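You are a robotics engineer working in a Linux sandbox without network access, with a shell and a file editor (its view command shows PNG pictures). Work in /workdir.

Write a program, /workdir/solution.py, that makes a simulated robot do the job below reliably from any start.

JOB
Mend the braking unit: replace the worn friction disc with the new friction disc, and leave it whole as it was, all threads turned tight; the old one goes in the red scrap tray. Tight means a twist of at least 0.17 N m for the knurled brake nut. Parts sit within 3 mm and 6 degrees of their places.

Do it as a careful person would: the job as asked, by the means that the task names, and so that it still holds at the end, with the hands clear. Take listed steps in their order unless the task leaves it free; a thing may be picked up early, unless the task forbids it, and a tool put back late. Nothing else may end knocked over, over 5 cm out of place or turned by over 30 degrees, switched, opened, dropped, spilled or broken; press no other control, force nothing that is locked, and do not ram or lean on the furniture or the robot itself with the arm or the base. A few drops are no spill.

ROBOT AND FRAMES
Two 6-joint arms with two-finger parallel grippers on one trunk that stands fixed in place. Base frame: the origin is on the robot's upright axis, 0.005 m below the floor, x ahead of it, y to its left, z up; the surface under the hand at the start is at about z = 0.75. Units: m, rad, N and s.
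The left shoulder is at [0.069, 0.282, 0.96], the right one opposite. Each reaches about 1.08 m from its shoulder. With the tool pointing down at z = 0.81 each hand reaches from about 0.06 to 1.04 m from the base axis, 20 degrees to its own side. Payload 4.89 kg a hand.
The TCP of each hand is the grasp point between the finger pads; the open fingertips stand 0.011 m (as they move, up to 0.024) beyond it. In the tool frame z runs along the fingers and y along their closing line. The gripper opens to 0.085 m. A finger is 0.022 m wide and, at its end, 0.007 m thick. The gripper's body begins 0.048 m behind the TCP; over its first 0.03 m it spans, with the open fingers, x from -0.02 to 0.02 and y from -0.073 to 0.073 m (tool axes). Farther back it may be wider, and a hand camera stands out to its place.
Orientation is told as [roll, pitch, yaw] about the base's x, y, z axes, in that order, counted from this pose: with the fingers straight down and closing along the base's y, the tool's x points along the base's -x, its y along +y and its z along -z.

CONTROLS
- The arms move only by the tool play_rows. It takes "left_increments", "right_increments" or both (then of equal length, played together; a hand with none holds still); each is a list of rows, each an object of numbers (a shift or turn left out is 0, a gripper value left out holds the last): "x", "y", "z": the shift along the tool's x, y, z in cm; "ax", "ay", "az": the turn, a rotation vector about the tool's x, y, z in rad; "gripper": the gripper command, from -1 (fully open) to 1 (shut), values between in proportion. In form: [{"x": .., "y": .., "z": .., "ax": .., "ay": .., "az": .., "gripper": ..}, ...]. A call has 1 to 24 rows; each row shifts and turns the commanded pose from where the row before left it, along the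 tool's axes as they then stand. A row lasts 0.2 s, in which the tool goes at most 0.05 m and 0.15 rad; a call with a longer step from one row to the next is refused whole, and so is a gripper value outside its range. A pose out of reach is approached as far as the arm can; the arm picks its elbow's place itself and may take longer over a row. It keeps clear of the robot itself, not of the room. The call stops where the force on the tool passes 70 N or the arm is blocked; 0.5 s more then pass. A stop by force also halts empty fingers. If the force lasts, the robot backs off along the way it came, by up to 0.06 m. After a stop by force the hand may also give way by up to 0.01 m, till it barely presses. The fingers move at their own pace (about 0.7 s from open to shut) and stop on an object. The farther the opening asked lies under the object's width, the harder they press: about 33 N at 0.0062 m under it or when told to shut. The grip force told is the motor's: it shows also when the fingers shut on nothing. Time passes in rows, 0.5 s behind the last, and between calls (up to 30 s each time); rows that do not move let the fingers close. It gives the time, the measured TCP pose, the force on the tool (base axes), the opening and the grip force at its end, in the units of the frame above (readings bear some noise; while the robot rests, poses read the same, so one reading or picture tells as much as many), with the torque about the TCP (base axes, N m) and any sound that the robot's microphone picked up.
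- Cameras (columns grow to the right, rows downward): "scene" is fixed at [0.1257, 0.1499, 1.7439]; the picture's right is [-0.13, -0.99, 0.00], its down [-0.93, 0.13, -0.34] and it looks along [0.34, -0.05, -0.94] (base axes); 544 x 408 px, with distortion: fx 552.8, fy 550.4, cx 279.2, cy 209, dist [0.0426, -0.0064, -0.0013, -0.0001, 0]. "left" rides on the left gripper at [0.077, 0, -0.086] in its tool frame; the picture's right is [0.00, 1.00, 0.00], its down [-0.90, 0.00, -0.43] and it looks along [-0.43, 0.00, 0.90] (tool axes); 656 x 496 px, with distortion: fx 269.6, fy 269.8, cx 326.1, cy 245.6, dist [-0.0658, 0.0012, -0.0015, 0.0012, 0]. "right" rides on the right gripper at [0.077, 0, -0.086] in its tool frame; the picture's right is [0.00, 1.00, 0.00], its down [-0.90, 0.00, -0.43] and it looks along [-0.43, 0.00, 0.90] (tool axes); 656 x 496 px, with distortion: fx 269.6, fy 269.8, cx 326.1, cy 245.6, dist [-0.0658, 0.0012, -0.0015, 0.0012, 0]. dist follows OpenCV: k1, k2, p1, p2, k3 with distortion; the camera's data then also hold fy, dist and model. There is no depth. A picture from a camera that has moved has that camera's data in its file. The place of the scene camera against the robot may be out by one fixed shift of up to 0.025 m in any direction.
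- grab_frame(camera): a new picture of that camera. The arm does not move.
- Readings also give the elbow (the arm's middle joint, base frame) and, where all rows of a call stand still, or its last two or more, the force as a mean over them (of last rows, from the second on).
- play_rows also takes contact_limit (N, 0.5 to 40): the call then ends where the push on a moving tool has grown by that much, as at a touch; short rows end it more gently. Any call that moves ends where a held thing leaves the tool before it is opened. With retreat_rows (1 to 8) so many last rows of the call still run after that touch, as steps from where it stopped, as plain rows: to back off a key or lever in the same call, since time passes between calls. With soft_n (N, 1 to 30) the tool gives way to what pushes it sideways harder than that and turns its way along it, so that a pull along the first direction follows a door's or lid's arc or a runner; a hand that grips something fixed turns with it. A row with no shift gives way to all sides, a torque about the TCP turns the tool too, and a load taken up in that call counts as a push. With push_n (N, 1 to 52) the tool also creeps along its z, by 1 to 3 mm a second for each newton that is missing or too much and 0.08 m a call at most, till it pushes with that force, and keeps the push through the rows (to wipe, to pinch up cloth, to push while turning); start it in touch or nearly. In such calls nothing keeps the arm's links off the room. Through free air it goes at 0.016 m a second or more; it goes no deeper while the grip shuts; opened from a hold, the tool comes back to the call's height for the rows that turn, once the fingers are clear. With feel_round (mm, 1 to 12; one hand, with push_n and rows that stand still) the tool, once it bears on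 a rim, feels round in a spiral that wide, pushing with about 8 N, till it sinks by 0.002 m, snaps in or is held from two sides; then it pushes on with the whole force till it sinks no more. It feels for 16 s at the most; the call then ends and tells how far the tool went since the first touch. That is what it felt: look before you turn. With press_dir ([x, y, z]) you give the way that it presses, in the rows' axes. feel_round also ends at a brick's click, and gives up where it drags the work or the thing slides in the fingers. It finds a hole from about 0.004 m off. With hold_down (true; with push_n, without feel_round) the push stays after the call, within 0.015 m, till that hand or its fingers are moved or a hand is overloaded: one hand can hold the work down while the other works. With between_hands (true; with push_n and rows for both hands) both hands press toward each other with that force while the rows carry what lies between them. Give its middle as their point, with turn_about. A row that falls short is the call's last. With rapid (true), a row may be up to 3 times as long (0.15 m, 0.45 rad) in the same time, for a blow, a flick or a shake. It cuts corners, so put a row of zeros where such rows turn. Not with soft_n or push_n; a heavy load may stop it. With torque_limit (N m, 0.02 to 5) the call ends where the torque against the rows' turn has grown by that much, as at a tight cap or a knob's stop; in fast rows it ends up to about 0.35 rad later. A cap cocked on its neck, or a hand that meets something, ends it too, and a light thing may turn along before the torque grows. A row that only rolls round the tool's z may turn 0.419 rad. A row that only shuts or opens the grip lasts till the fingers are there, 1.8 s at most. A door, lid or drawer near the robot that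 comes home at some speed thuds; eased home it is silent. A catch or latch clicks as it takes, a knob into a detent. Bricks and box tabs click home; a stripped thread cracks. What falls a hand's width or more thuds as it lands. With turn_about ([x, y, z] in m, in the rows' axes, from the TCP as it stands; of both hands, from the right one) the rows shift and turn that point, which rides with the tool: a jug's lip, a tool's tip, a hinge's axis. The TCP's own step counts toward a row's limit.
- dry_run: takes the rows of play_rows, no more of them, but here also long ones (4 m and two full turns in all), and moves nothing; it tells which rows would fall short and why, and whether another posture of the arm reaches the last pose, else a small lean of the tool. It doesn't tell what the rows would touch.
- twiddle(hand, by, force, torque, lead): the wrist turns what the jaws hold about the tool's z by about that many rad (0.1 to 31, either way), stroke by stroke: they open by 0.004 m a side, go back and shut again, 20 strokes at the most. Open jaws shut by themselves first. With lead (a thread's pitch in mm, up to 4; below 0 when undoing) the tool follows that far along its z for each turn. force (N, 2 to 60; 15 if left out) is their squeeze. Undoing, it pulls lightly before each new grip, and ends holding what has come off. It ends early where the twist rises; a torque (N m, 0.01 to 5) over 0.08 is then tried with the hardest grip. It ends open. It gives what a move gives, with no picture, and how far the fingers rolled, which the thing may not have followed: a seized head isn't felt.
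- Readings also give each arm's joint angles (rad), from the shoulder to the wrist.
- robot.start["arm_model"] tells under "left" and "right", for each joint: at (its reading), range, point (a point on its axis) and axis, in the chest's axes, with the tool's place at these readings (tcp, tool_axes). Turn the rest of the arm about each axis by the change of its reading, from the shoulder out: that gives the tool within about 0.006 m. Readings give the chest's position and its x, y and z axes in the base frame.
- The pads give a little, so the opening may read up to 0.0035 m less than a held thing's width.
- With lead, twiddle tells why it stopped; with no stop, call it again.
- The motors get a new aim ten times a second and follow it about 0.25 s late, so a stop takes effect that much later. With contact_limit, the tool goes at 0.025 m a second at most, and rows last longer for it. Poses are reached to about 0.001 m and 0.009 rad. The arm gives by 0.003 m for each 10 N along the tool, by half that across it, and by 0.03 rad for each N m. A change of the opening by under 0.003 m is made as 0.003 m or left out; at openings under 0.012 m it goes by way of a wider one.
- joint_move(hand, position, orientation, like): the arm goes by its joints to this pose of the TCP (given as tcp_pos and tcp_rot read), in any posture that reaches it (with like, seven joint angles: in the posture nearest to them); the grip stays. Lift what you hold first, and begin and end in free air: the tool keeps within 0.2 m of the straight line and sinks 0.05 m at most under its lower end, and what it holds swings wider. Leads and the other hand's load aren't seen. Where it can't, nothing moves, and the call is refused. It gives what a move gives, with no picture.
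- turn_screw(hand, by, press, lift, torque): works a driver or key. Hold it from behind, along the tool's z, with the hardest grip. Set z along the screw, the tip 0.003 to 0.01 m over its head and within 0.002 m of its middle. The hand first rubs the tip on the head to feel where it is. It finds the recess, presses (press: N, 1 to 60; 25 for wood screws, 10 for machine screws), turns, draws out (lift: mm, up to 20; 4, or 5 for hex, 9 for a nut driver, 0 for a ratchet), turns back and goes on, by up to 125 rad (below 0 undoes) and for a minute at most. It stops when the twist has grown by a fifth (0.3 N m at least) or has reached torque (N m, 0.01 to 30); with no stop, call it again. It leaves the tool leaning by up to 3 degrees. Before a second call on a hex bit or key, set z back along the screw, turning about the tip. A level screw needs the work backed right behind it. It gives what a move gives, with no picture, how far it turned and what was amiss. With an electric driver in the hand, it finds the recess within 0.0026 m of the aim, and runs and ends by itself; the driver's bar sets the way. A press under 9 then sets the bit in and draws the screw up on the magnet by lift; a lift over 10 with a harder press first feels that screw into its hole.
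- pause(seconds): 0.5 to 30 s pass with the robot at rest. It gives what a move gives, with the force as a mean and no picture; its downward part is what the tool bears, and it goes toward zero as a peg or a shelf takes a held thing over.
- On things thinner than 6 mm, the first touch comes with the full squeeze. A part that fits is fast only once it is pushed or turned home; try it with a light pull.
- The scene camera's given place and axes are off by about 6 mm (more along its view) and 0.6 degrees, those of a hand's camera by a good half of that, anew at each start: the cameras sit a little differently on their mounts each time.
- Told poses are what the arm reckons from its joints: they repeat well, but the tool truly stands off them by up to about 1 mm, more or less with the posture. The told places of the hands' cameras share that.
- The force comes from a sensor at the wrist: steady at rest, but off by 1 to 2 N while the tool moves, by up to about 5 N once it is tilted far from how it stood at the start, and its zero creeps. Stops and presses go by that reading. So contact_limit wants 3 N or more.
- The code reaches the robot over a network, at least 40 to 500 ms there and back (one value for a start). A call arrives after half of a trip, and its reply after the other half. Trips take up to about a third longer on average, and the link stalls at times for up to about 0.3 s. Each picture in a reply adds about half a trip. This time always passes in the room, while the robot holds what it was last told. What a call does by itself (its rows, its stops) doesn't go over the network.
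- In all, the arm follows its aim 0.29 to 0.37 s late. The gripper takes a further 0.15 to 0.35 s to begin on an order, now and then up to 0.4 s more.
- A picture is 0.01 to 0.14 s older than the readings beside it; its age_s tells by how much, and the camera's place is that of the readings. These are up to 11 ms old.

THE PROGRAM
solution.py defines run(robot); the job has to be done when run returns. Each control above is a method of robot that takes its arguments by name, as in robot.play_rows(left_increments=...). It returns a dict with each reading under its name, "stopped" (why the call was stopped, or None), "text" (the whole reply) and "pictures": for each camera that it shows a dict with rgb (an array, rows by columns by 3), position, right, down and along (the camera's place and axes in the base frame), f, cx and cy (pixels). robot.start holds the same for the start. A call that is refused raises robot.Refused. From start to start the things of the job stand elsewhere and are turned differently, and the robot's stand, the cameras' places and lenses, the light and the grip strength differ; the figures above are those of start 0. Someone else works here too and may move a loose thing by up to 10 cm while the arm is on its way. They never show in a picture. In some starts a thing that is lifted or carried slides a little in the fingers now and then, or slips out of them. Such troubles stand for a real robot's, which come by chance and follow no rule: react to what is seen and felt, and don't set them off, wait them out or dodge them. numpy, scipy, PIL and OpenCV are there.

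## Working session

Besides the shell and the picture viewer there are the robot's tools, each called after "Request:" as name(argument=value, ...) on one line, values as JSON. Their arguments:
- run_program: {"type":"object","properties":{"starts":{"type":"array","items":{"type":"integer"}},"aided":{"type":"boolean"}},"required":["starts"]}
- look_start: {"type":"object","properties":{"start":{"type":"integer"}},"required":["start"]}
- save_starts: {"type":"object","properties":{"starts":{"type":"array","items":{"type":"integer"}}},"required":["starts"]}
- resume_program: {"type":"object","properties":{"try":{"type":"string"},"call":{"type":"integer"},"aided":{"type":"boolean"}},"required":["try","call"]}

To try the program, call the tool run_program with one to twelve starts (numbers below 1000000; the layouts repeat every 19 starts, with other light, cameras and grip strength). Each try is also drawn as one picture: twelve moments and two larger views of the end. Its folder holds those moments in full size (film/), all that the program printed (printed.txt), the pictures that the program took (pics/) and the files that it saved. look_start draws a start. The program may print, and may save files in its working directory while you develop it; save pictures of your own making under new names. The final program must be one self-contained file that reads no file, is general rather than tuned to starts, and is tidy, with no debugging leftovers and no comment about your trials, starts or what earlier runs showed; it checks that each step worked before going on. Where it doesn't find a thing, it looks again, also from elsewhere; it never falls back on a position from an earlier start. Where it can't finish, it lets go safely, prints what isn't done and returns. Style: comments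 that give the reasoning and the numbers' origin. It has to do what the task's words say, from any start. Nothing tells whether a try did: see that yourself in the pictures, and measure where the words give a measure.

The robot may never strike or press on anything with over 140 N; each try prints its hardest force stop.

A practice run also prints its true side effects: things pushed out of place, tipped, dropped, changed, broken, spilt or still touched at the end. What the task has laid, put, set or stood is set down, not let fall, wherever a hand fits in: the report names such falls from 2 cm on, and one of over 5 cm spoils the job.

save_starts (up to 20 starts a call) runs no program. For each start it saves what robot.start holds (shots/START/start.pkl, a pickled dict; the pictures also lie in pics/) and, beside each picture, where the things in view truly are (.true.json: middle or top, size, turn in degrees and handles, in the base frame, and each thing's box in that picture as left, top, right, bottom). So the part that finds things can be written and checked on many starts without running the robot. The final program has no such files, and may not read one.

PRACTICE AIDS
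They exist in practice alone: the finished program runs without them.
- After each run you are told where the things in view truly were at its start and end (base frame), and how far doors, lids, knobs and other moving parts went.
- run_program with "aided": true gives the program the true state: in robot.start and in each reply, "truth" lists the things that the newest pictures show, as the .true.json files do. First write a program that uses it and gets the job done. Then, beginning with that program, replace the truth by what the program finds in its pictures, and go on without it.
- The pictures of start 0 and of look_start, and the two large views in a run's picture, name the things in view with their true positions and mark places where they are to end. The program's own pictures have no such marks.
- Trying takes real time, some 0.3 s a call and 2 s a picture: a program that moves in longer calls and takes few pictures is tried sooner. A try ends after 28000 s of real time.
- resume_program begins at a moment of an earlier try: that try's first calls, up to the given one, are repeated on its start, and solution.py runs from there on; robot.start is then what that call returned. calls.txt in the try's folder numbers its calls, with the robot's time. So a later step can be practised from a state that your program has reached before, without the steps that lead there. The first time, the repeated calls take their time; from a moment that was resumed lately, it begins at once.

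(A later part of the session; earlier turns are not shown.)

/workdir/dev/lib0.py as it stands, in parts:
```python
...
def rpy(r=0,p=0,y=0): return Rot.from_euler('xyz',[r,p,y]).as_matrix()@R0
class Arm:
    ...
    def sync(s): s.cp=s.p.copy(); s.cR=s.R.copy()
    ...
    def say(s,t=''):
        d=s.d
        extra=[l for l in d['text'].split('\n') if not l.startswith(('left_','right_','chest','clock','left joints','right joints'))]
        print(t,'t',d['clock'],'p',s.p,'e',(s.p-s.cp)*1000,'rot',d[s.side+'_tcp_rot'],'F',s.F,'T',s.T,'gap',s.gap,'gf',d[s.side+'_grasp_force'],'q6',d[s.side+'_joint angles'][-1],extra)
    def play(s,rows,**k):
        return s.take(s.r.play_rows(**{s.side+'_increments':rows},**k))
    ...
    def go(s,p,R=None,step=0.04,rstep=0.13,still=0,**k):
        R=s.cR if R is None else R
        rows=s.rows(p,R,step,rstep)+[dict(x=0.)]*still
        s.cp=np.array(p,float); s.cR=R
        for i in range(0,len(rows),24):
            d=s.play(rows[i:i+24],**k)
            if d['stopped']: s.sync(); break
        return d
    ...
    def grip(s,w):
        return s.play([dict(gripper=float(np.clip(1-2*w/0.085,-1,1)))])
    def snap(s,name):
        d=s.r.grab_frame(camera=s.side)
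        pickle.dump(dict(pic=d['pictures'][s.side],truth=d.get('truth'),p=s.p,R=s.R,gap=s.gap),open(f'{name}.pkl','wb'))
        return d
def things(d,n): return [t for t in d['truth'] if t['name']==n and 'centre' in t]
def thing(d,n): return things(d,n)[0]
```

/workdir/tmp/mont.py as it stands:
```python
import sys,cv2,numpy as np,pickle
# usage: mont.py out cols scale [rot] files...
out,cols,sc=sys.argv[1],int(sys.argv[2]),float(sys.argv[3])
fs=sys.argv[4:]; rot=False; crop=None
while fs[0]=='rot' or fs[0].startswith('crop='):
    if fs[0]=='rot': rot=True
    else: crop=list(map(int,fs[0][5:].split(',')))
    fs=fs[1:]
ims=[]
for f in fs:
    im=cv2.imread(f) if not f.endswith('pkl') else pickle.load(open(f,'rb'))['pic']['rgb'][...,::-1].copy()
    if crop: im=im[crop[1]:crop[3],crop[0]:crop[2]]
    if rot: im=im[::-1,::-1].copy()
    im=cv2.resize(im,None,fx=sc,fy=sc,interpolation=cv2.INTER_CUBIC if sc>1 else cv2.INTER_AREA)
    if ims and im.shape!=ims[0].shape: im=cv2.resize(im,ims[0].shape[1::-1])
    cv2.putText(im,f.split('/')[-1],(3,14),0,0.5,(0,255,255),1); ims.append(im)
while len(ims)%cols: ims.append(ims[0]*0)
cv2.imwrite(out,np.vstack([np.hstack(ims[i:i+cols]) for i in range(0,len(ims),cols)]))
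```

```bash
cd /workdir; cat runs/004_start0/printed.txt | grep -v back | cut -c1-180
```

```text
down t 36.0 p [0.4847 0.1611 0.8697] e [-0.3  0.1  0.2] rot [0.0, -0.004, -3.068] F [0.4 0.  1.1] T [0.01 0.04 0.01] gap 0.0317 gf 0.0 q6 -2.794 []
stroke0 t 40.8 p [0.4847 0.1612 0.8707] e [-0.3  0.2 -1.7] rot [0.002, 0.0, 2.532] F [ 0.   0.7 -6.1] T [-0.06 -0.02  0.02] gap 0.02 gf 33.2 q6 2.806 []
stroke1 t 49.7 p [0.4849 0.1612 0.8714] e [-0.1  0.2 -1.9] rot [0.002, 0.0, 2.532] F [ 0.2 -0.1 -3.8] T [0.   0.   0.02] gap 0.0196 gf 33.2 q6 2.806 []
stroke2 t 58.6 p [0.4847 0.1614 0.8721] e [-0.3  0.4 -2.1] rot [0.002, 0.0, 2.527] F [ 0.5  0.4 -3.8] T [0.04 0.02 0.  ] gap 0.0196 gf 33.2 q6 2.801 []
stroke3 t 67.5 p [0.4846 0.1615 0.8727] e [-0.4  0.5 -2.4] rot [0.0, 0.003, 2.532] F [ 0.6  1.1 -5.2] T [-0.09  0.04  0.02] gap 0.02 gf 32.9 q6 2.806 []
stroke4 t 76.4 p [0.4848 0.1612 0.8739] e [-0.2  0.2 -2.1] rot [0.002, -0.002, 2.529] F [ 0.1  1.2 -6.9] T [-0.06 -0.05  0.02] gap 0.0196 gf 33.1 q6 2.803 []
stroke5 t 85.3 p [0.4848 0.1612 0.8744] e [-0.2  0.2 -2.5] rot [0.001, 0.001, 2.531] F [-0.5 -0.8 -4.8] T [ 0.1  -0.1   0.01] gap 0.0193 gf 32.4 q6 2.805 []
stroke6 t 94.5 p [0.4848 0.1613 0.8766] e [-0.2  0.3 -1.2] rot [0.005, 0.002, 2.529] F [-0.5  0.2  0. ] T [-0.03 -0.07  0.  ] gap 0.02 gf 32.8 q6 2.8 []
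    104 [([0.485, 0.161, 0.852], 29.0, 0), ([0.421, 0.156, 0.844], -55.0, 0), ([0.457, 0.103, 0.844], -55.0, 0)]
    106 [([0.485, 0.161, 0.892], 29.0, 0), ([0.421, 0.156, 0.844], -55.0, 0), ([0.457, 0.103, 0.844], -55.0, 0)]
set t 103.4 p [ 0.381  -0.0006  0.788 ] e [0. 0. 0.] rot [-0.002, 0.003, -0.272] F [-0.1  0.8  1.1] T [-0.1  0.   0. ] gap 0.02 gf 32.8 q6 0.389 ["stopped in row 6 (left hand): the
    117 [([0.382, -0.001, 0.763], -131.0, 0), ([0.421, 0.156, 0.844], -55.0, 0), ([0.457, 0.103, 0.844], -55.0, 0)]
down t 114.4 p [0.4201 0.1552 0.8693] e [-0.9 -0.8 -0.2] rot [-0.002, -0.004, -3.124] F [-0.2  0.1  0.5] T [-0.01 -0.03  0.01] gap 0.0317 gf 0.1 q6 -2.794 []
stroke0 t 119.2 p [0.4201 0.1561 0.8704] e [-0.9  0.1 -2. ] rot [0.0, -0.003, 2.483] F [ 2.4  3.2 -2. ] T [-0.1   0.12 -0.01] gap 0.02 gf 32.4 q6 2.812 []
    132 [([0.382, -0.001, 0.763], -131.0, 0), ([0.421, 0.156, 0.845], -94.0, 0), ([0.457, 0.103, 0.844], -55.0, 0)]
    135 [([0.382, -0.001, 0.763], -131.0, 0), ([0.42, 0.156, 0.845], -83.0, 0), ([0.456, 0.104, 0.844], -55.0, 0)]
set t 128.3 p [0.4345 0.036  0.7825] e [0. 0. 0.] rot [0.002, -0.002, -0.321] F [ 0.  -0.2  1. ] T [0.05 0.04 0.  ] gap 0.0 gf 26.1 q6 0.225 ["stopped in row 8 (left hand): the for
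    147 [([0.382, -0.001, 0.763], -131.0, 0), ([0.42, 0.156, 0.845], -83.0, 0), ([0.457, 0.104, 0.844], -55.0, 0)]
down t 139.2 p [0.4571 0.1033 0.8691] e [ 0.1  0.3 -0.4] rot [0.0, -0.002, 3.073] F [ 0.4 -0.4  0.5] T [0.07 0.06 0.  ] gap 0.032 gf 0.0 q6 -2.803 []
stroke0 t 144.0 p [0.457  0.1038 0.8703] e [ 0.   0.8 -2.1] rot [0.003, -0.004, 2.4] F [-3.3  0.7 -4.9] T [-0.02 -0.02 -0.02] gap 0.0196 gf 32.8 q6 2.803 []
stroke1 t 152.9 p [0.457  0.1036 0.8714] e [ 0.   0.6 -1.9] rot [0.002, 0.002, 2.389] F [ 0.1  1.  -6.4] T [-0.04 -0.11  0.03] gap 0.02 gf 32.6 q6 2.796 []
stroke2 t 162.0 p [0.4568 0.1037 0.8719] e [-0.2  0.7 -2.3] rot [0.0, -0.002, 2.393] F [-0.1  1.  -5.9] T [-0.18  0.01  0.03] gap 0.0196 gf 32.5 q6 2.8 []
stroke3 t 170.8 p [0.457  0.1038 0.8731] e [ 0.   0.8 -2. ] rot [0.004, 0.0, 2.391] F [ 0.6  0.9 -6.7] T [-0.03 -0.02  0.  ] gap 0.0196 gf 33.0 q6 2.794 []
stroke4 t 179.7 p [0.4569 0.1039 0.8736] e [-0.1  0.9 -2.4] rot [0.002, -0.002, 2.396] F [ 0.8 -0.2 -4.7] T [0.07 0.1  0.02] gap 0.02 gf 33.0 q6 2.803 []
stroke5 t 188.8 p [0.457  0.1035 0.8747] e [ 0.   0.5 -2.2] rot [0.002, -0.002, 2.397] F [ 0.4  1.  -6.6] T [-0.11  0.    0.03] gap 0.0196 gf 32.7 q6 2.803 []
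stroke6 t 197.9 p [0.4576 0.1034 0.8769] e [ 0.6  0.4 -0.9] rot [-0.002, 0.0, 2.394] F [0.8 0.5 0.2] T [ 0.07  0.01 -0.01] gap 0.0196 gf 33.3 q6 2.801 []
    243 [([0.382, -0.001, 0.763], -131.0, 0), ([0.42, 0.156, 0.845], -83.0, 0), ([0.457, 0.103, 0.852], 30.0, 2)]
    246 [([0.382, -0.001, 0.763], -131.0, 0), ([0.42, 0.156, 0.845], -83.0, 0), ([0.457, 0.103, 0.892], 30.0, 2)]
set t 206.6 p [0.4797 0.0431 0.7884] e [0. 0. 0.] rot [0.0, -0.002, -0.41] F [ 0.2 -0.4  0.4] T [0.05 0.01 0.01] gap 0.0196 gf 32.7 q6 0.082 ["stopped in row 5 (left hand): the for
    257 [([0.382, -0.001, 0.763], -131.0, 0), ([0.42, 0.156, 0.845], -83.0, 0), ([0.481, 0.043, 0.763], -131.0, 0)]
    261 [([0.453, 0.14, 0.834], -55.0, 0)]
    265 [([0.453, 0.14, 0.834], -55.0, 0)]
```

```bash
cd /workdir; tail -8 runs/004_start0/calls.txt; cat >> dev/lib0.py <<'E'
import time
def G(w): return float(np.clip(1-2*w/0.085,-1,1))
def roll(L,dy):
    m=int(max(1,np.ceil(abs(dy)/0.41)))
    L.play([dict(az=-dy/m)]*m); L.cR=Rot.from_rotvec([0,0,dy]).as_matrix()@L.cR
E
cat > dev/e4.py <<'E'
def run(robot):
    T0=time.time()
    L=Arm(robot,'left'); Rr=Arm(robot,'right')
    Rr.go([0.35,-0.65,1.15]); Rr.say('right away')
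    d=L.snap('x'); u=thing(d,'braking unit'); c=np.array(u['centre']); tz=u['foot_top_z'][0]
    nuts=[np.array(t['centre']) for t in things(d,'knurled brake nut') if t['centre'][2]>0.8]
    def tn(name,w='knurled brake nut'):
        d=L.snap(name); print('   ',name,round(time.time()-T0),[(t['centre'],t['yaw'],t['tilt']) for t in things(d,w)]); return d
    spots=[(0.43,0.0)]
    for k,n in enumerate(nuts):
        L.grip(0.032)
        L.go([n[0],n[1],tz+0.15],still=1)
        roll(L,-2.8-L.d['left_joint angles'][-1])
        L.go([n[0],n[1],tz+0.1205],still=1); L.say('down')
        for s in range(10):
            rows=[dict(gripper=1.)]+[dict(az=-0.4,z=-0.1/14)]*14
            L.play(rows,rapid=True); L.cp[2]+=0.001; L.say(f'stroke{s}'); L.cR=Rot.from_rotvec([0,0,5.6]).as_matrix()@L.cR
            if s>=3:
                p=L.cp.copy(); R=L.cR
                d=L.go(p+[0,0,0.007],step=0.001,contact_limit=6); L.say('  pull')
                if not d['stopped']: break
                L.cR=R; L.cp[:2]=p[:2]
                L.grip(0.03); L.say('  opened'); L.cp[2]=L.p[2]; L.go(p)
            else: L.grip(0.03)
            roll(L,-5.6)
        tn(f'off{k}')
        L.go(L.cp+[0,0,0.04],step=0.02); tn(f'up{k}')
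        roll(L,-2.8)
        L.go([*spots[k],L.cp[2]]); L.say('carry'); L.go([*spots[k],tz+0.045]);
        L.go([*spots[k],tz+0.03],step=0.002,contact_limit=3); L.say('set')
        L.grip(0.035); L.go(L.cp+[0,0,0.03]); tn(f'parked{k}'); L.go(L.cp+[0,0,0.09])
    L.grip(0.054)
    yaw=np.radians(-55+90)
    L.go([c[0],c[1],tz+0.15],rpy(0,0,yaw),still=2); tn('plate0','pressure plate')
    L.go([c[0],c[1],tz+0.105],still=2); tn('plate1','pressure plate'); L.say('plate')
    L.grip(0); L.say('grip'); tn('plate2','pressure plate')
    L.go(L.cp+[0,0,0.02],step=0.003,contact_limit=15); L.say('lift'); tn('plate3','pressure plate')
    L.go(L.cp+[0,0,0.02]); tn('plate4','pressure plate')
    ps=[0.53,0.31]
    L.go([*ps,L.cp[2]]); tn('plate5','pressure plate'); L.go([*ps,tz+0.04]); tn('plate6','pressure plate')
    L.go([*ps,tz+0.02],step=0.002,contact_limit=4); L.say('set'); L.grip(0.06); L.go(L.cp+[0,0,0.04],still=2); tn('plate7','pressure plate')
    L.grip(0.085); tn('plate8','pressure plate')
    L.go([*ps,tz+0.15],still=2);  tn('plate9','pressure plate')
    L.go([c[0],c[1],tz+0.14],still=2); tn('worn0','worn friction disc')
    L.go([c[0]-0.07,c[1],tz+0.15],rpy(0,-0.6,0)); L.go([c[0]-0.07,c[1],tz+0.09],still=2); tn('worn_side','worn friction disc'); L.go([c[0]-0.07,c[1],tz+0.15])
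    L.go([c[0],c[1],tz+0.14],rpy(0,0,yaw))
    L.grip(0.042); L.go([c[0],c[1],tz+0.1],still=2); L.say('worn'); tn('worn1','worn friction disc')
    L.grip(0); L.say('grip'); tn('worn2','worn friction disc')
    L.go(L.cp+[0,0,0.025],step=0.003,contact_limit=15); L.say('lift'); tn('worn3','worn friction disc')
    L.go(L.cp+[0,0,0.02])
    tr=thing(robot.grab_frame(camera='scene'),'red scrap tray')['centre']
    L.go([tr[0]-0.01,tr[1],L.cp[2]],rpy(0,0,-0.5)); L.say('tray'); tn('tray0','worn friction disc')
    L.go([*L.cp[:2],tz+0.05]); L.go([*L.cp[:2],tz+0.03],step=0.002,contact_limit=4); L.say('set'); L.grip(0.05); L.go(L.cp+[0,0,0.04],still=2); tn('tray1','worn friction disc')
    L.go([*L.cp[:2],tz+0.15]); L.grip(0.085)
    for k,y in enumerate([-0.8,0.6,1.6]):
        L.go([c[0],c[1],tz+0.14],rpy(0,0,y)); L.go([c[0],c[1],tz+0.115],still=2); tn(f'bare{k}','braking unit')
    L.go([c[0]-0.07,c[1],tz+0.15],rpy(0,-0.6,0)); L.go([c[0]-0.07,c[1],tz+0.09],still=2); tn('bare_side','braking unit'); L.go([c[0]-0.07,c[1],tz+0.2])
    nd=thing(robot.grab_frame(camera='scene'),'new friction disc')['centre']
    L.go([nd[0],nd[1],tz+0.2],rpy(),still=2); tn('new0','new friction disc')
    for k,y in enumerate([-1,0,1]):
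        L.go([nd[0],nd[1],tz+0.08],rpy(0,0,y),still=2); L.say('new'); tn(f'new{k+1}','new friction disc')
E
cat dev/lib0.py dev/e4.py > solution.py
```

```text
92 208.9 s play_rows
93 209.0 s grab_frame
94 210.4 s play_rows
95 211.8 s play_rows
96 214.6 s play_rows
97 214.7 s grab_frame
98 216.5 s play_rows
99 216.6 s grab_frame
```

Request:
resume_program(try="004_start0", call=77, aided=true)

```text
start 0: the program crashed; ended at 304 s after 59 calls; force stops 0; side effects: hbrake nut2 is still touched; picture: runs/005_start0/film.png
truly, at the start (base frame, m): braking unit middle [0.454, 0.14, 0.795], turned -55.0 degrees; new friction disc middle [0.424, 0.449, 0.767], turned 122.0 degrees; red brake cover middle [0.454, 0.14, 0.839], turned -55.0 degrees; red scrap tray top [0.586, -0.145, 0.754], turned -82.0 degrees; brake leaflet middle [0.73, 0.137, 0.883], turned -82.0 degrees; spares board middle [0.483, 0.454, 0.754], turned -78.0 degrees; red scrap tray middle [0.586, -0.145, 0.763], turned -82.0 degrees
truly, at the end (base frame, m): braking unit middle [0.453, 0.14, 0.795], turned -55.0 degrees; new friction disc middle [0.424, 0.449, 0.767], turned 122.0 degrees; pressure plate middle [0.453, 0.14, 0.834], turned -55.0 degrees; knurled brake nut middle [0.382, -0.001, 0.763], turned -131.0 degrees; knurled brake nut middle [0.431, -0.002, 0.763], turned -123.0 degrees; knurled brake nut middle [0.458, 0.104, 0.898], turned -168.0 degrees; red brake cover middle [0.375, 0.32, 0.796], turned -56.0 degrees; worn friction disc middle [0.454, 0.141, 0.826], turned -55.0 degrees; red scrap tray top [0.586, -0.145, 0.754], turned -82.0 degrees; brake leaflet middle [0.73, 0.137, 0.883], turned -82.0 degrees; red scrap tray middle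 [0.586, -0.145, 0.763], turned -82.0 degrees; spares board middle [0.483, 0.454, 0.754], turned -78.0 degrees
ot [0.0, 0.0, 2.473] F [-0.2  0.  -0.4] T [ 0.01 -0.03 -0.01] gap 0.0196 gf 33.0 q6 2.801 []
    off0 97 [([0.382, -0.001, 0.763], -131.0, 0), ([0.42, 0.156, 0.858], 39.0, 0), ([0.457, 0.104, 0.848], 148.0, 0)]
    up0 99 [([0.382, -0.001, 0.763], -131.0, 0), ([0.42, 0.156, 0.898], 39.0, 0), ([0.457, 0.104, 0.848], 148.0, 0)]
carry t 249.2 p [ 0.43   -0.0009  0.9246] e [ 0.  -0.9  1.1] rot [-0.002, 0.0, -0.32] F [ 0.6  0.1 -0.3] T [-0.04  0.08  0.  ] gap 0.0193 gf 32.6 q6 0.288 []
set t 252.5 p [ 0.4303 -0.0009  0.7901] e [0. 0. 0.] rot [0.0, -0.004, -0.328] F [0.  0.3 1.3] T [-0.02  0.03  0.01] gap 0.0193 gf 32.5 q6 0.281 ["stopped in row 6 (left hand): the force on the tool changed by as much as was asked; the commanded pose now lies on the row's line, as far along as the tool got"]
    parked0 109 [([0.382, -0.001, 0.763], -131.0, 0), ([0.431, -0.002, 0.763], -123.0, 0), ([0.457, 0.104, 0.848], 148.0, 0)]
down t 263.3 p [0.4567 0.1042 0.8706] e [-0.3  0.2  0.1] rot [0.002, 0.0, 3.085] F [ 0.3 -0.7 -0.1] T [0.08 0.04 0.02] gap 0.0324 gf 0.0 q6 -2.794 []
stroke0 t 267.6 p [0.4566 0.1041 0.8715] e [-0.4  0.1  0. ] rot [0.002, 0.0, 2.4] F [ 0.3 -0.2  0.5] T [ 0.02  0.04 -0.02] gap 0.02 gf 32.7 q6 2.805 []
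stroke1 t 277.6 p [0.4566 0.1041 0.8726] e [-0.4  0.1  0.1] rot [0.0, 0.0, 2.396] F [ 0.8 -0.8 -4.1] T [0.07 0.03 0.02] gap 0.0196 gf 32.5 q6 2.801 []
stroke2 t 288.1 p [0.4567 0.1042 0.8746] e [-0.3  0.2  1.1] rot [0.0, 0.003, 2.401] F [ 0.7  0.1 -0.1] T [-0.03  0.09  0.01] gap 0.0196 gf 32.6 q6 2.806 []
stroke3 t 297.6 p [0.4567 0.1039 0.8755] e [-0.3 -0.1  1. ] rot [0.0, 0.002, 2.398] F [ 1.  -0.1 -0.5] T [-0.03  0.12  0.  ] gap 0.02 gf 33.4 q6 2.805 []
  pull t 299.9 p [0.4568 0.1039 0.883 ] e [-0.2 -0.1  1.5] rot [0.0, 0.0, 2.398] F [ 0.   0.2 -0.9] T [-0.02 -0.01  0.  ] gap 0.02 gf 32.7 q6 2.803 []
    off1 155 [([0.382, -0.001, 0.763], -131.0, 0), ([0.431, -0.002, 0.763], -123.0, 0), ([0.457, 0.104, 0.859], -8.0, 0)]
    up1 157 [([0.382, -0.001, 0.763], -131.0, 0), ([0.431, -0.002, 0.763], -123.0, 0), ([0.456, 0.104, 0.899], -8.0, 0)]
Traceback (most recent call last):
  File "solution.py", line 80, in run
    L.go([*spots[k],L.cp[2]]); L.say('carry'); L.go([*spots[k],tz+0.045]);
           ~~~~~^^^
IndexError: list index out of range
```

```bash
cd /workdir; cat runs/005_start0/printed.txt | cut -c1-200 | head -32
```

```text
right away t 176.8 p [ 0.3497 -0.6512  1.1493] e [-0.3 -1.2 -0.7] rot [0.002, -0.002, 0.0] F [0.3 0.1 0.4] T [-0.01  0.07  0.02] gap 0.0851 gf 0.0 q6 -1.045 []
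down t 184.9 p [0.4199 0.1554 0.872 ] e [-0.1 -0.6  1.5] rot [0.002, 0.0, -3.124] F [ 0.3 -0.2  0.8] T [0.02 0.03 0.  ] gap 0.0317 gf 0.1 q6 -2.796 []
stroke0 t 189.4 p [0.4199 0.156  0.8729] e [-0.1  0.   1.4] rot [0.002, -0.002, 2.475] F [ 0.2 -0.3 -2.1] T [ 0.11 -0.07 -0.01] gap 0.02 gf 32.7 q6 2.801 []
stroke1 t 199.1 p [0.4199 0.1561 0.8742] e [-0.1  0.1  1.7] rot [0.0, 0.0, 2.475] F [-0.2  2.7 -0.5] T [ 0.06  0.04 -0.03] gap 0.02 gf 32.8 q6 2.803 []
stroke2 t 208.5 p [0.4199 0.1563 0.876 ] e [-0.1  0.3  2.5] rot [0.002, -0.003, 2.482] F [0.2 3.4 0.5] T [ 0.    0.06 -0.02] gap 0.0193 gf 33.1 q6 2.81 []
stroke3 t 217.8 p [0.4196 0.1561 0.8772] e [-0.4  0.1  2.7] rot [-0.003, -0.003, 2.471] F [1.8 2.7 0.5] T [ 0.    0.15 -0.02] gap 0.0196 gf 33.1 q6 2.801 []
  pull t 219.5 p [0.4195 0.1561 0.8772] e [0. 0. 0.] rot [-0.003, -0.001, 2.471] F [1.  0.1 0.5] T [ 0.    0.17 -0.01] gap 0.0196 gf 33.0 q6 2.8 ["stopped in row 5 (left hand): the force on the tool c
  opened t 220.9 p [0.4194 0.1552 0.8771] e [-0.6 -0.8 -0.1] rot [-0.002, -0.002, 2.479] F [0.3 0.8 0. ] T [-0.12  0.03 -0.01] gap 0.0295 gf 0.1 q6 2.81 []
stroke4 t 229.6 p [0.4198 0.1561 0.8753] e [-0.2  0.1 -0.2] rot [0.0, 0.0, 2.478] F [-0.3  2.8 -1.4] T [ 0.02  0.02 -0.02] gap 0.02 gf 32.6 q6 2.806 []
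  pull t 231.2 p [0.4198 0.1561 0.8753] e [0. 0. 0.] rot [0.002, 0.0, 2.478] F [-0.1  0.3 -0.4] T [0.06 0.09 0.01] gap 0.02 gf 32.4 q6 2.806 ["stopped in row 5 (left hand): the force on the tool chang
  opened t 232.6 p [0.4198 0.1561 0.8753] e [-0.2  0.1  0. ] rot [0.002, 0.0, 2.478] F [-0.1 -0.3 -0.5] T [ 0.04 -0.03 -0.01] gap 0.0301 gf 0.1 q6 2.805 []
stroke5 t 241.4 p [0.42   0.1557 0.8767] e [ 0.  -0.3  0.2] rot [0.0, 0.0, 2.473] F [0.1 0.7 0.1] T [-0.08  0.01  0.  ] gap 0.0196 gf 33.3 q6 2.801 []
  pull t 243.7 p [0.4195 0.1558 0.8838] e [-0.5 -0.2  0.3] rot [0.0, 0.0, 2.473] F [-0.2  0.  -0.4] T [ 0.01 -0.03 -0.01] gap 0.0196 gf 33.0 q6 2.801 []
    off0 97 [([0.382, -0.001, 0.763], -131.0, 0), ([0.42, 0.156, 0.858], 39.0, 0), ([0.457, 0.104, 0.848], 148.0, 0)]
    up0 99 [([0.382, -0.001, 0.763], -131.0, 0), ([0.42, 0.156, 0.898], 39.0, 0), ([0.457, 0.104, 0.848], 148.0, 0)]
carry t 249.2 p [ 0.43   -0.0009  0.9246] e [ 0.  -0.9  1.1] rot [-0.002, 0.0, -0.32] F [ 0.6  0.1 -0.3] T [-0.04  0.08  0.  ] gap 0.0193 gf 32.6 q6 0.288 []
set t 252.5 p [ 0.4303 -0.0009  0.7901] e [0. 0. 0.] rot [0.0, -0.004, -0.328] F [0.  0.3 1.3] T [-0.02  0.03  0.01] gap 0.0193 gf 32.5 q6 0.281 ["stopped in row 6 (left hand): the force on the tool c
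    parked0 109 [([0.382, -0.001, 0.763], -131.0, 0), ([0.431, -0.002, 0.763], -123.0, 0), ([0.457, 0.104, 0.848], 148.0, 0)]
down t 263.3 p [0.4567 0.1042 0.8706] e [-0.3  0.2  0.1] rot [0.002, 0.0, 3.085] F [ 0.3 -0.7 -0.1] T [0.08 0.04 0.02] gap 0.0324 gf 0.0 q6 -2.794 []
stroke0 t 267.6 p [0.4566 0.1041 0.8715] e [-0.4  0.1  0. ] rot [0.002, 0.0, 2.4] F [ 0.3 -0.2  0.5] T [ 0.02  0.04 -0.02] gap 0.02 gf 32.7 q6 2.805 []
stroke1 t 277.6 p [0.4566 0.1041 0.8726] e [-0.4  0.1  0.1] rot [0.0, 0.0, 2.396] F [ 0.8 -0.8 -4.1] T [0.07 0.03 0.02] gap 0.0196 gf 32.5 q6 2.801 []
stroke2 t 288.1 p [0.4567 0.1042 0.8746] e [-0.3  0.2  1.1] rot [0.0, 0.003, 2.401] F [ 0.7  0.1 -0.1] T [-0.03  0.09  0.01] gap 0.0196 gf 32.6 q6 2.806 []
stroke3 t 297.6 p [0.4567 0.1039 0.8755] e [-0.3 -0.1  1. ] rot [0.0, 0.002, 2.398] F [ 1.  -0.1 -0.5] T [-0.03  0.12  0.  ] gap 0.02 gf 33.4 q6 2.805 []
  pull t 299.9 p [0.4568 0.1039 0.883 ] e [-0.2 -0.1  1.5] rot [0.0, 0.0, 2.398] F [ 0.   0.2 -0.9] T [-0.02 -0.01  0.  ] gap 0.02 gf 32.7 q6 2.803 []
    off1 155 [([0.382, -0.001, 0.763], -131.0, 0), ([0.431, -0.002, 0.763], -123.0, 0), ([0.457, 0.104, 0.859], -8.0, 0)]
    up1 157 [([0.382, -0.001, 0.763], -131.0, 0), ([0.431, -0.002, 0.763], -123.0, 0), ([0.456, 0.104, 0.899], -8.0, 0)]
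Traceback (most recent call last):
  File "solution.py", line 80, in run
```

```bash
cd /workdir; tail -1 runs/005_start0/calls.txt; python3 - <<'E'
s=open('dev/e4.py').read()
a=s.index("    spots=[(0.43"); b=s.index("    L.grip(0.054)")
s=s[:a]+"""    L.go([0.48,0,L.cp[2]]); L.go([0.48,0,tz+0.045]);
    L.go([0.48,0,tz+0.03],step=0.002,contact_limit=3); L.say('set')
    L.grip(0.035); L.go(L.cp+[0,0,0.03]); tn('parked'); L.go(L.cp+[0,0,0.09],still=3); L.sync()
"""+s[b:]
s=s.replace("Rr.go([0.35,-0.65,1.15]); Rr.say('right away')","pass")
open('dev/e5.py','w').write(s)
E
cat dev/lib0.py dev/e5.py > solution.py
```

```text
136 304.0 s play_rows
```

Request:
resume_program(try="005_start0", call=136, aided=true)

```text
start 0: the program ran to its end; ended at 402 s after 80 calls; force stops 0; side effects: none; picture: runs/006_start0/film.png
truly, at the start (base frame, m): braking unit middle [0.454, 0.14, 0.795], turned -55.0 degrees; new friction disc middle [0.424, 0.449, 0.767], turned 122.0 degrees; red brake cover middle [0.454, 0.14, 0.839], turned -55.0 degrees; red scrap tray top [0.586, -0.145, 0.754], turned -82.0 degrees; brake leaflet middle [0.73, 0.137, 0.883], turned -82.0 degrees; spares board middle [0.483, 0.454, 0.754], turned -78.0 degrees; red scrap tray middle [0.586, -0.145, 0.763], turned -82.0 degrees
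truly, at the end (base frame, m): braking unit middle [0.453, 0.14, 0.795], turned -55.0 degrees; new friction disc middle [0.424, 0.449, 0.767], turned 122.0 degrees; pressure plate middle [0.531, 0.31, 0.759], turned -55.0 degrees; knurled brake nut middle [0.382, -0.001, 0.763], turned -131.0 degrees; knurled brake nut middle [0.431, -0.002, 0.763], turned -121.0 degrees; knurled brake nut middle [0.48, 0.0, 0.763], turned -169.0 degrees; red brake cover middle [0.375, 0.32, 0.796], turned -56.0 degrees; worn friction disc middle [0.576, -0.146, 0.764], turned -119.0 degrees; red scrap tray top [0.586, -0.145, 0.754], turned -82.0 degrees; spares board middle [0.483, 0.454, 0.754], turned -78.0 degrees; red t-shirt middle [0.441, 0.792, 0.792], its own corners (two of the hem, then the upper outer ends) [[0.31, 0.77, 0.752], [0.447, 0.809, 0.751], [0.361, 0.678, 0.754], [0.354, 0.836, 0.751]], the middle of its top edge [0.576, 0.781, 0.759], 13% lying open; brake leaflet middle [0.73, 0.137, 0.883], turned -82.0 degrees
[ 0.6  0.7 -2.2] T [-0.08  0.05  0.02] gap 0.0419 gf 32.6 q6 0.564 ["stopped in row 9 (left hand): the force on the tool changed by as much as was asked; the commanded pose now lies on the row's line, as far along as the tool got"]
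    plate7 31 [([0.531, 0.31, 0.759], -55.0, 0)]
    plate8 32 [([0.531, 0.31, 0.759], -55.0, 0)]
    plate9 34 [([0.531, 0.31, 0.759], -55.0, 0)]
    worn0 35 [([0.454, 0.141, 0.826], -55.0, 0)]
    worn_side 38 [([0.454, 0.141, 0.826], -55.0, 0)]
worn t 351.4 p [0.453  0.1404 0.8496] e [ 0.   0.4 -0.4] rot [-0.002, 0.0, 0.613] F [ 0.7 -0.7  0.3] T [0.11 0.1  0.02] gap 0.0419 gf 0.0 q6 0.949 []
    worn1 42 [([0.454, 0.141, 0.826], -55.0, 0)]
grip t 353.7 p [0.4529 0.1405 0.8497] e [-0.1  0.5 -0.3] rot [0.0, 0.0, 0.613] F [-0.5  0.3 -0.1] T [0.1  0.05 0.03] gap 0.0272 gf 32.6 q6 0.949 []
    worn2 45 [([0.454, 0.14, 0.826], -55.0, 0)]
lift t 356.6 p [0.4523 0.1404 0.8751] e [-0.7  0.4  0.1] rot [0.0, 0.0, 0.613] F [-0.6  0.2 -1.7] T [-0.01 -0.1  -0.01] gap 0.0272 gf 32.9 q6 0.949 []
    worn3 49 [([0.453, 0.14, 0.852], -55.0, 0)]
tray t 360.7 p [ 0.5754 -0.1448  0.8951] e [-0.6  0.2  0.1] rot [0.003, 0.0, -0.501] F [-0.3  0.9  0. ] T [-0.13 -0.05 -0.02] gap 0.0272 gf 32.7 q6 0.155 []
    tray0 54 [([0.576, -0.146, 0.872], -119.0, 0)]
set t 364.9 p [ 0.5753 -0.1453  0.7875] e [0. 0. 0.] rot [0.002, 0.0, -0.499] F [-0.3  0.5  1.9] T [-0.05  0.    0.01] gap 0.0272 gf 32.6 q6 0.157 ["stopped in row 10 (left hand): the force on the tool changed by as much as was asked; the commanded pose now lies on the row's line, as far along as the tool got"]
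    tray1 60 [([0.576, -0.146, 0.764], -119.0, 0)]
    bare0 64 [([0.453, 0.14, 0.795], -55.0, 0)]
    bare1 67 [([0.453, 0.14, 0.795], -55.0, 0)]
    bare2 70 [([0.453, 0.14, 0.795], -55.0, 0)]
    bare_side 73 [([0.453, 0.14, 0.795], -55.0, 0)]
    new0 76 [([0.424, 0.449, 0.767], 122.0, 16)]
new t 396.1 p [0.4258 0.4492 0.8281] e [ 1.8  0.2 -1.9] rot [-0.002, -0.002, -1.007] F [-0.4 -0.6  0.5] T [ 0.09 -0.07  0.01] gap 0.0851 gf 0.0 q6 -1.461 []
    new1 78 [([0.424, 0.449, 0.767], 122.0, 16)]
new t 399.1 p [0.4258 0.4492 0.8283] e [ 1.8  0.2 -1.7] rot [-0.002, -0.002, -0.002] F [-0.5  0.1  0.1] T [ 0.   -0.08  0.01] gap 0.0851 gf 0.0 q6 -0.457 []
    new2 81 [([0.424, 0.449, 0.767], 122.0, 16)]
new t 402.0 p [0.4259 0.4493 0.8284] e [ 1.9  0.3 -1.6] rot [0.0, -0.002, 1.0] F [0.2 0.3 0.7] T [-0.05  0.01 -0.01] gap 0.0851 gf 0.0 q6 0.546 []
    new3 83 [([0.424, 0.449, 0.767], 122.0, 16)]
```

```bash
cd /workdir; cat runs/006_start0/printed.txt | cut -c1-170 | head -20
```

```text
set t 309.4 p [0.4804 0.0007 0.7863] e [0. 0. 0.] rot [-0.002, 0.0, -0.403] F [0.2 0.4 0.1] T [-0.05  0.01  0.01] gap 0.02 gf 32.6 q6 0.154 ["stopped in row 7 (left hand)
    parked 9 [([0.382, -0.001, 0.763], -131.0, 0), ([0.431, -0.002, 0.763], -121.0, 0), ([0.48, 0.0, 0.763], -169.0, 0)]
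    plate0 13 [([0.453, 0.14, 0.834], -55.0, 0)]
    plate1 14 [([0.453, 0.14, 0.834], -55.0, 0)]
plate t 320.0 p [0.4526 0.1396 0.8552] e [-0.4 -0.4  0.2] rot [0.0, -0.007, 0.609] F [-0.3 -0.3  0.3] T [ 0.05 -0.06  0.  ] gap 0.0536 gf 0.1 q6 0.949 []
grip t 322.1 p [0.4525 0.1397 0.8553] e [-0.5 -0.3  0.3] rot [0.0, -0.007, 0.614] F [-0.9  0.8  1.5] T [-0.01 -0.05  0.  ] gap 0.0419 gf 32.3 q6 0.955 []
    plate2 18 [([0.454, 0.14, 0.834], -55.0, 0)]
lift t 324.5 p [0.4524 0.1402 0.8758] e [-0.6  0.2  0.8] rot [0.0, -0.007, 0.614] F [ 0.2  0.3 -3.2] T [-0.03  0.03 -0.02] gap 0.0419 gf 32.6 q6 0.955 []
    plate3 21 [([0.454, 0.14, 0.855], -55.0, 0)]
    plate4 22 [([0.454, 0.14, 0.875], -55.0, 0)]
    plate5 25 [([0.53, 0.311, 0.875], -55.0, 0)]
    plate6 26 [([0.53, 0.31, 0.77], -55.0, 0)]
set t 331.9 p [0.5291 0.3102 0.7803] e [0. 0. 0.] rot [0.002, -0.002, 0.614] F [ 0.6  0.7 -2.2] T [-0.08  0.05  0.02] gap 0.0419 gf 32.6 q6 0.564 ["stopped in row 9 (left
    plate7 31 [([0.531, 0.31, 0.759], -55.0, 0)]
    plate8 32 [([0.531, 0.31, 0.759], -55.0, 0)]
    plate9 34 [([0.531, 0.31, 0.759], -55.0, 0)]
    worn0 35 [([0.454, 0.141, 0.826], -55.0, 0)]
    worn_side 38 [([0.454, 0.141, 0.826], -55.0, 0)]
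worn t 351.4 p [0.453  0.1404 0.8496] e [ 0.   0.4 -0.4] rot [-0.002, 0.0, 0.613] F [ 0.7 -0.7  0.3] T [0.11 0.1  0.02] gap 0.0419 gf 0.0 q6 0.949 []
    worn1 42 [([0.454, 0.141, 0.826], -55.0, 0)]
```

```bash
cd /workdir; R=runs/006_start0; python3 tmp/mont.py tmp/a.png 4 1.8 crop=205,130,455,380 $R/parked.pkl $R/plate{0,2,5,6,8}.pkl $R/worn{0,_side,2,3}.pkl $R/tray1.pkl $R/new0.pkl;  python3 tmp/mont.py tmp/b.png 3 2.4 crop=205,130,455,380 $R/bare*.pkl $R/new{1,3}.pkl
```

```text
(no output)
```

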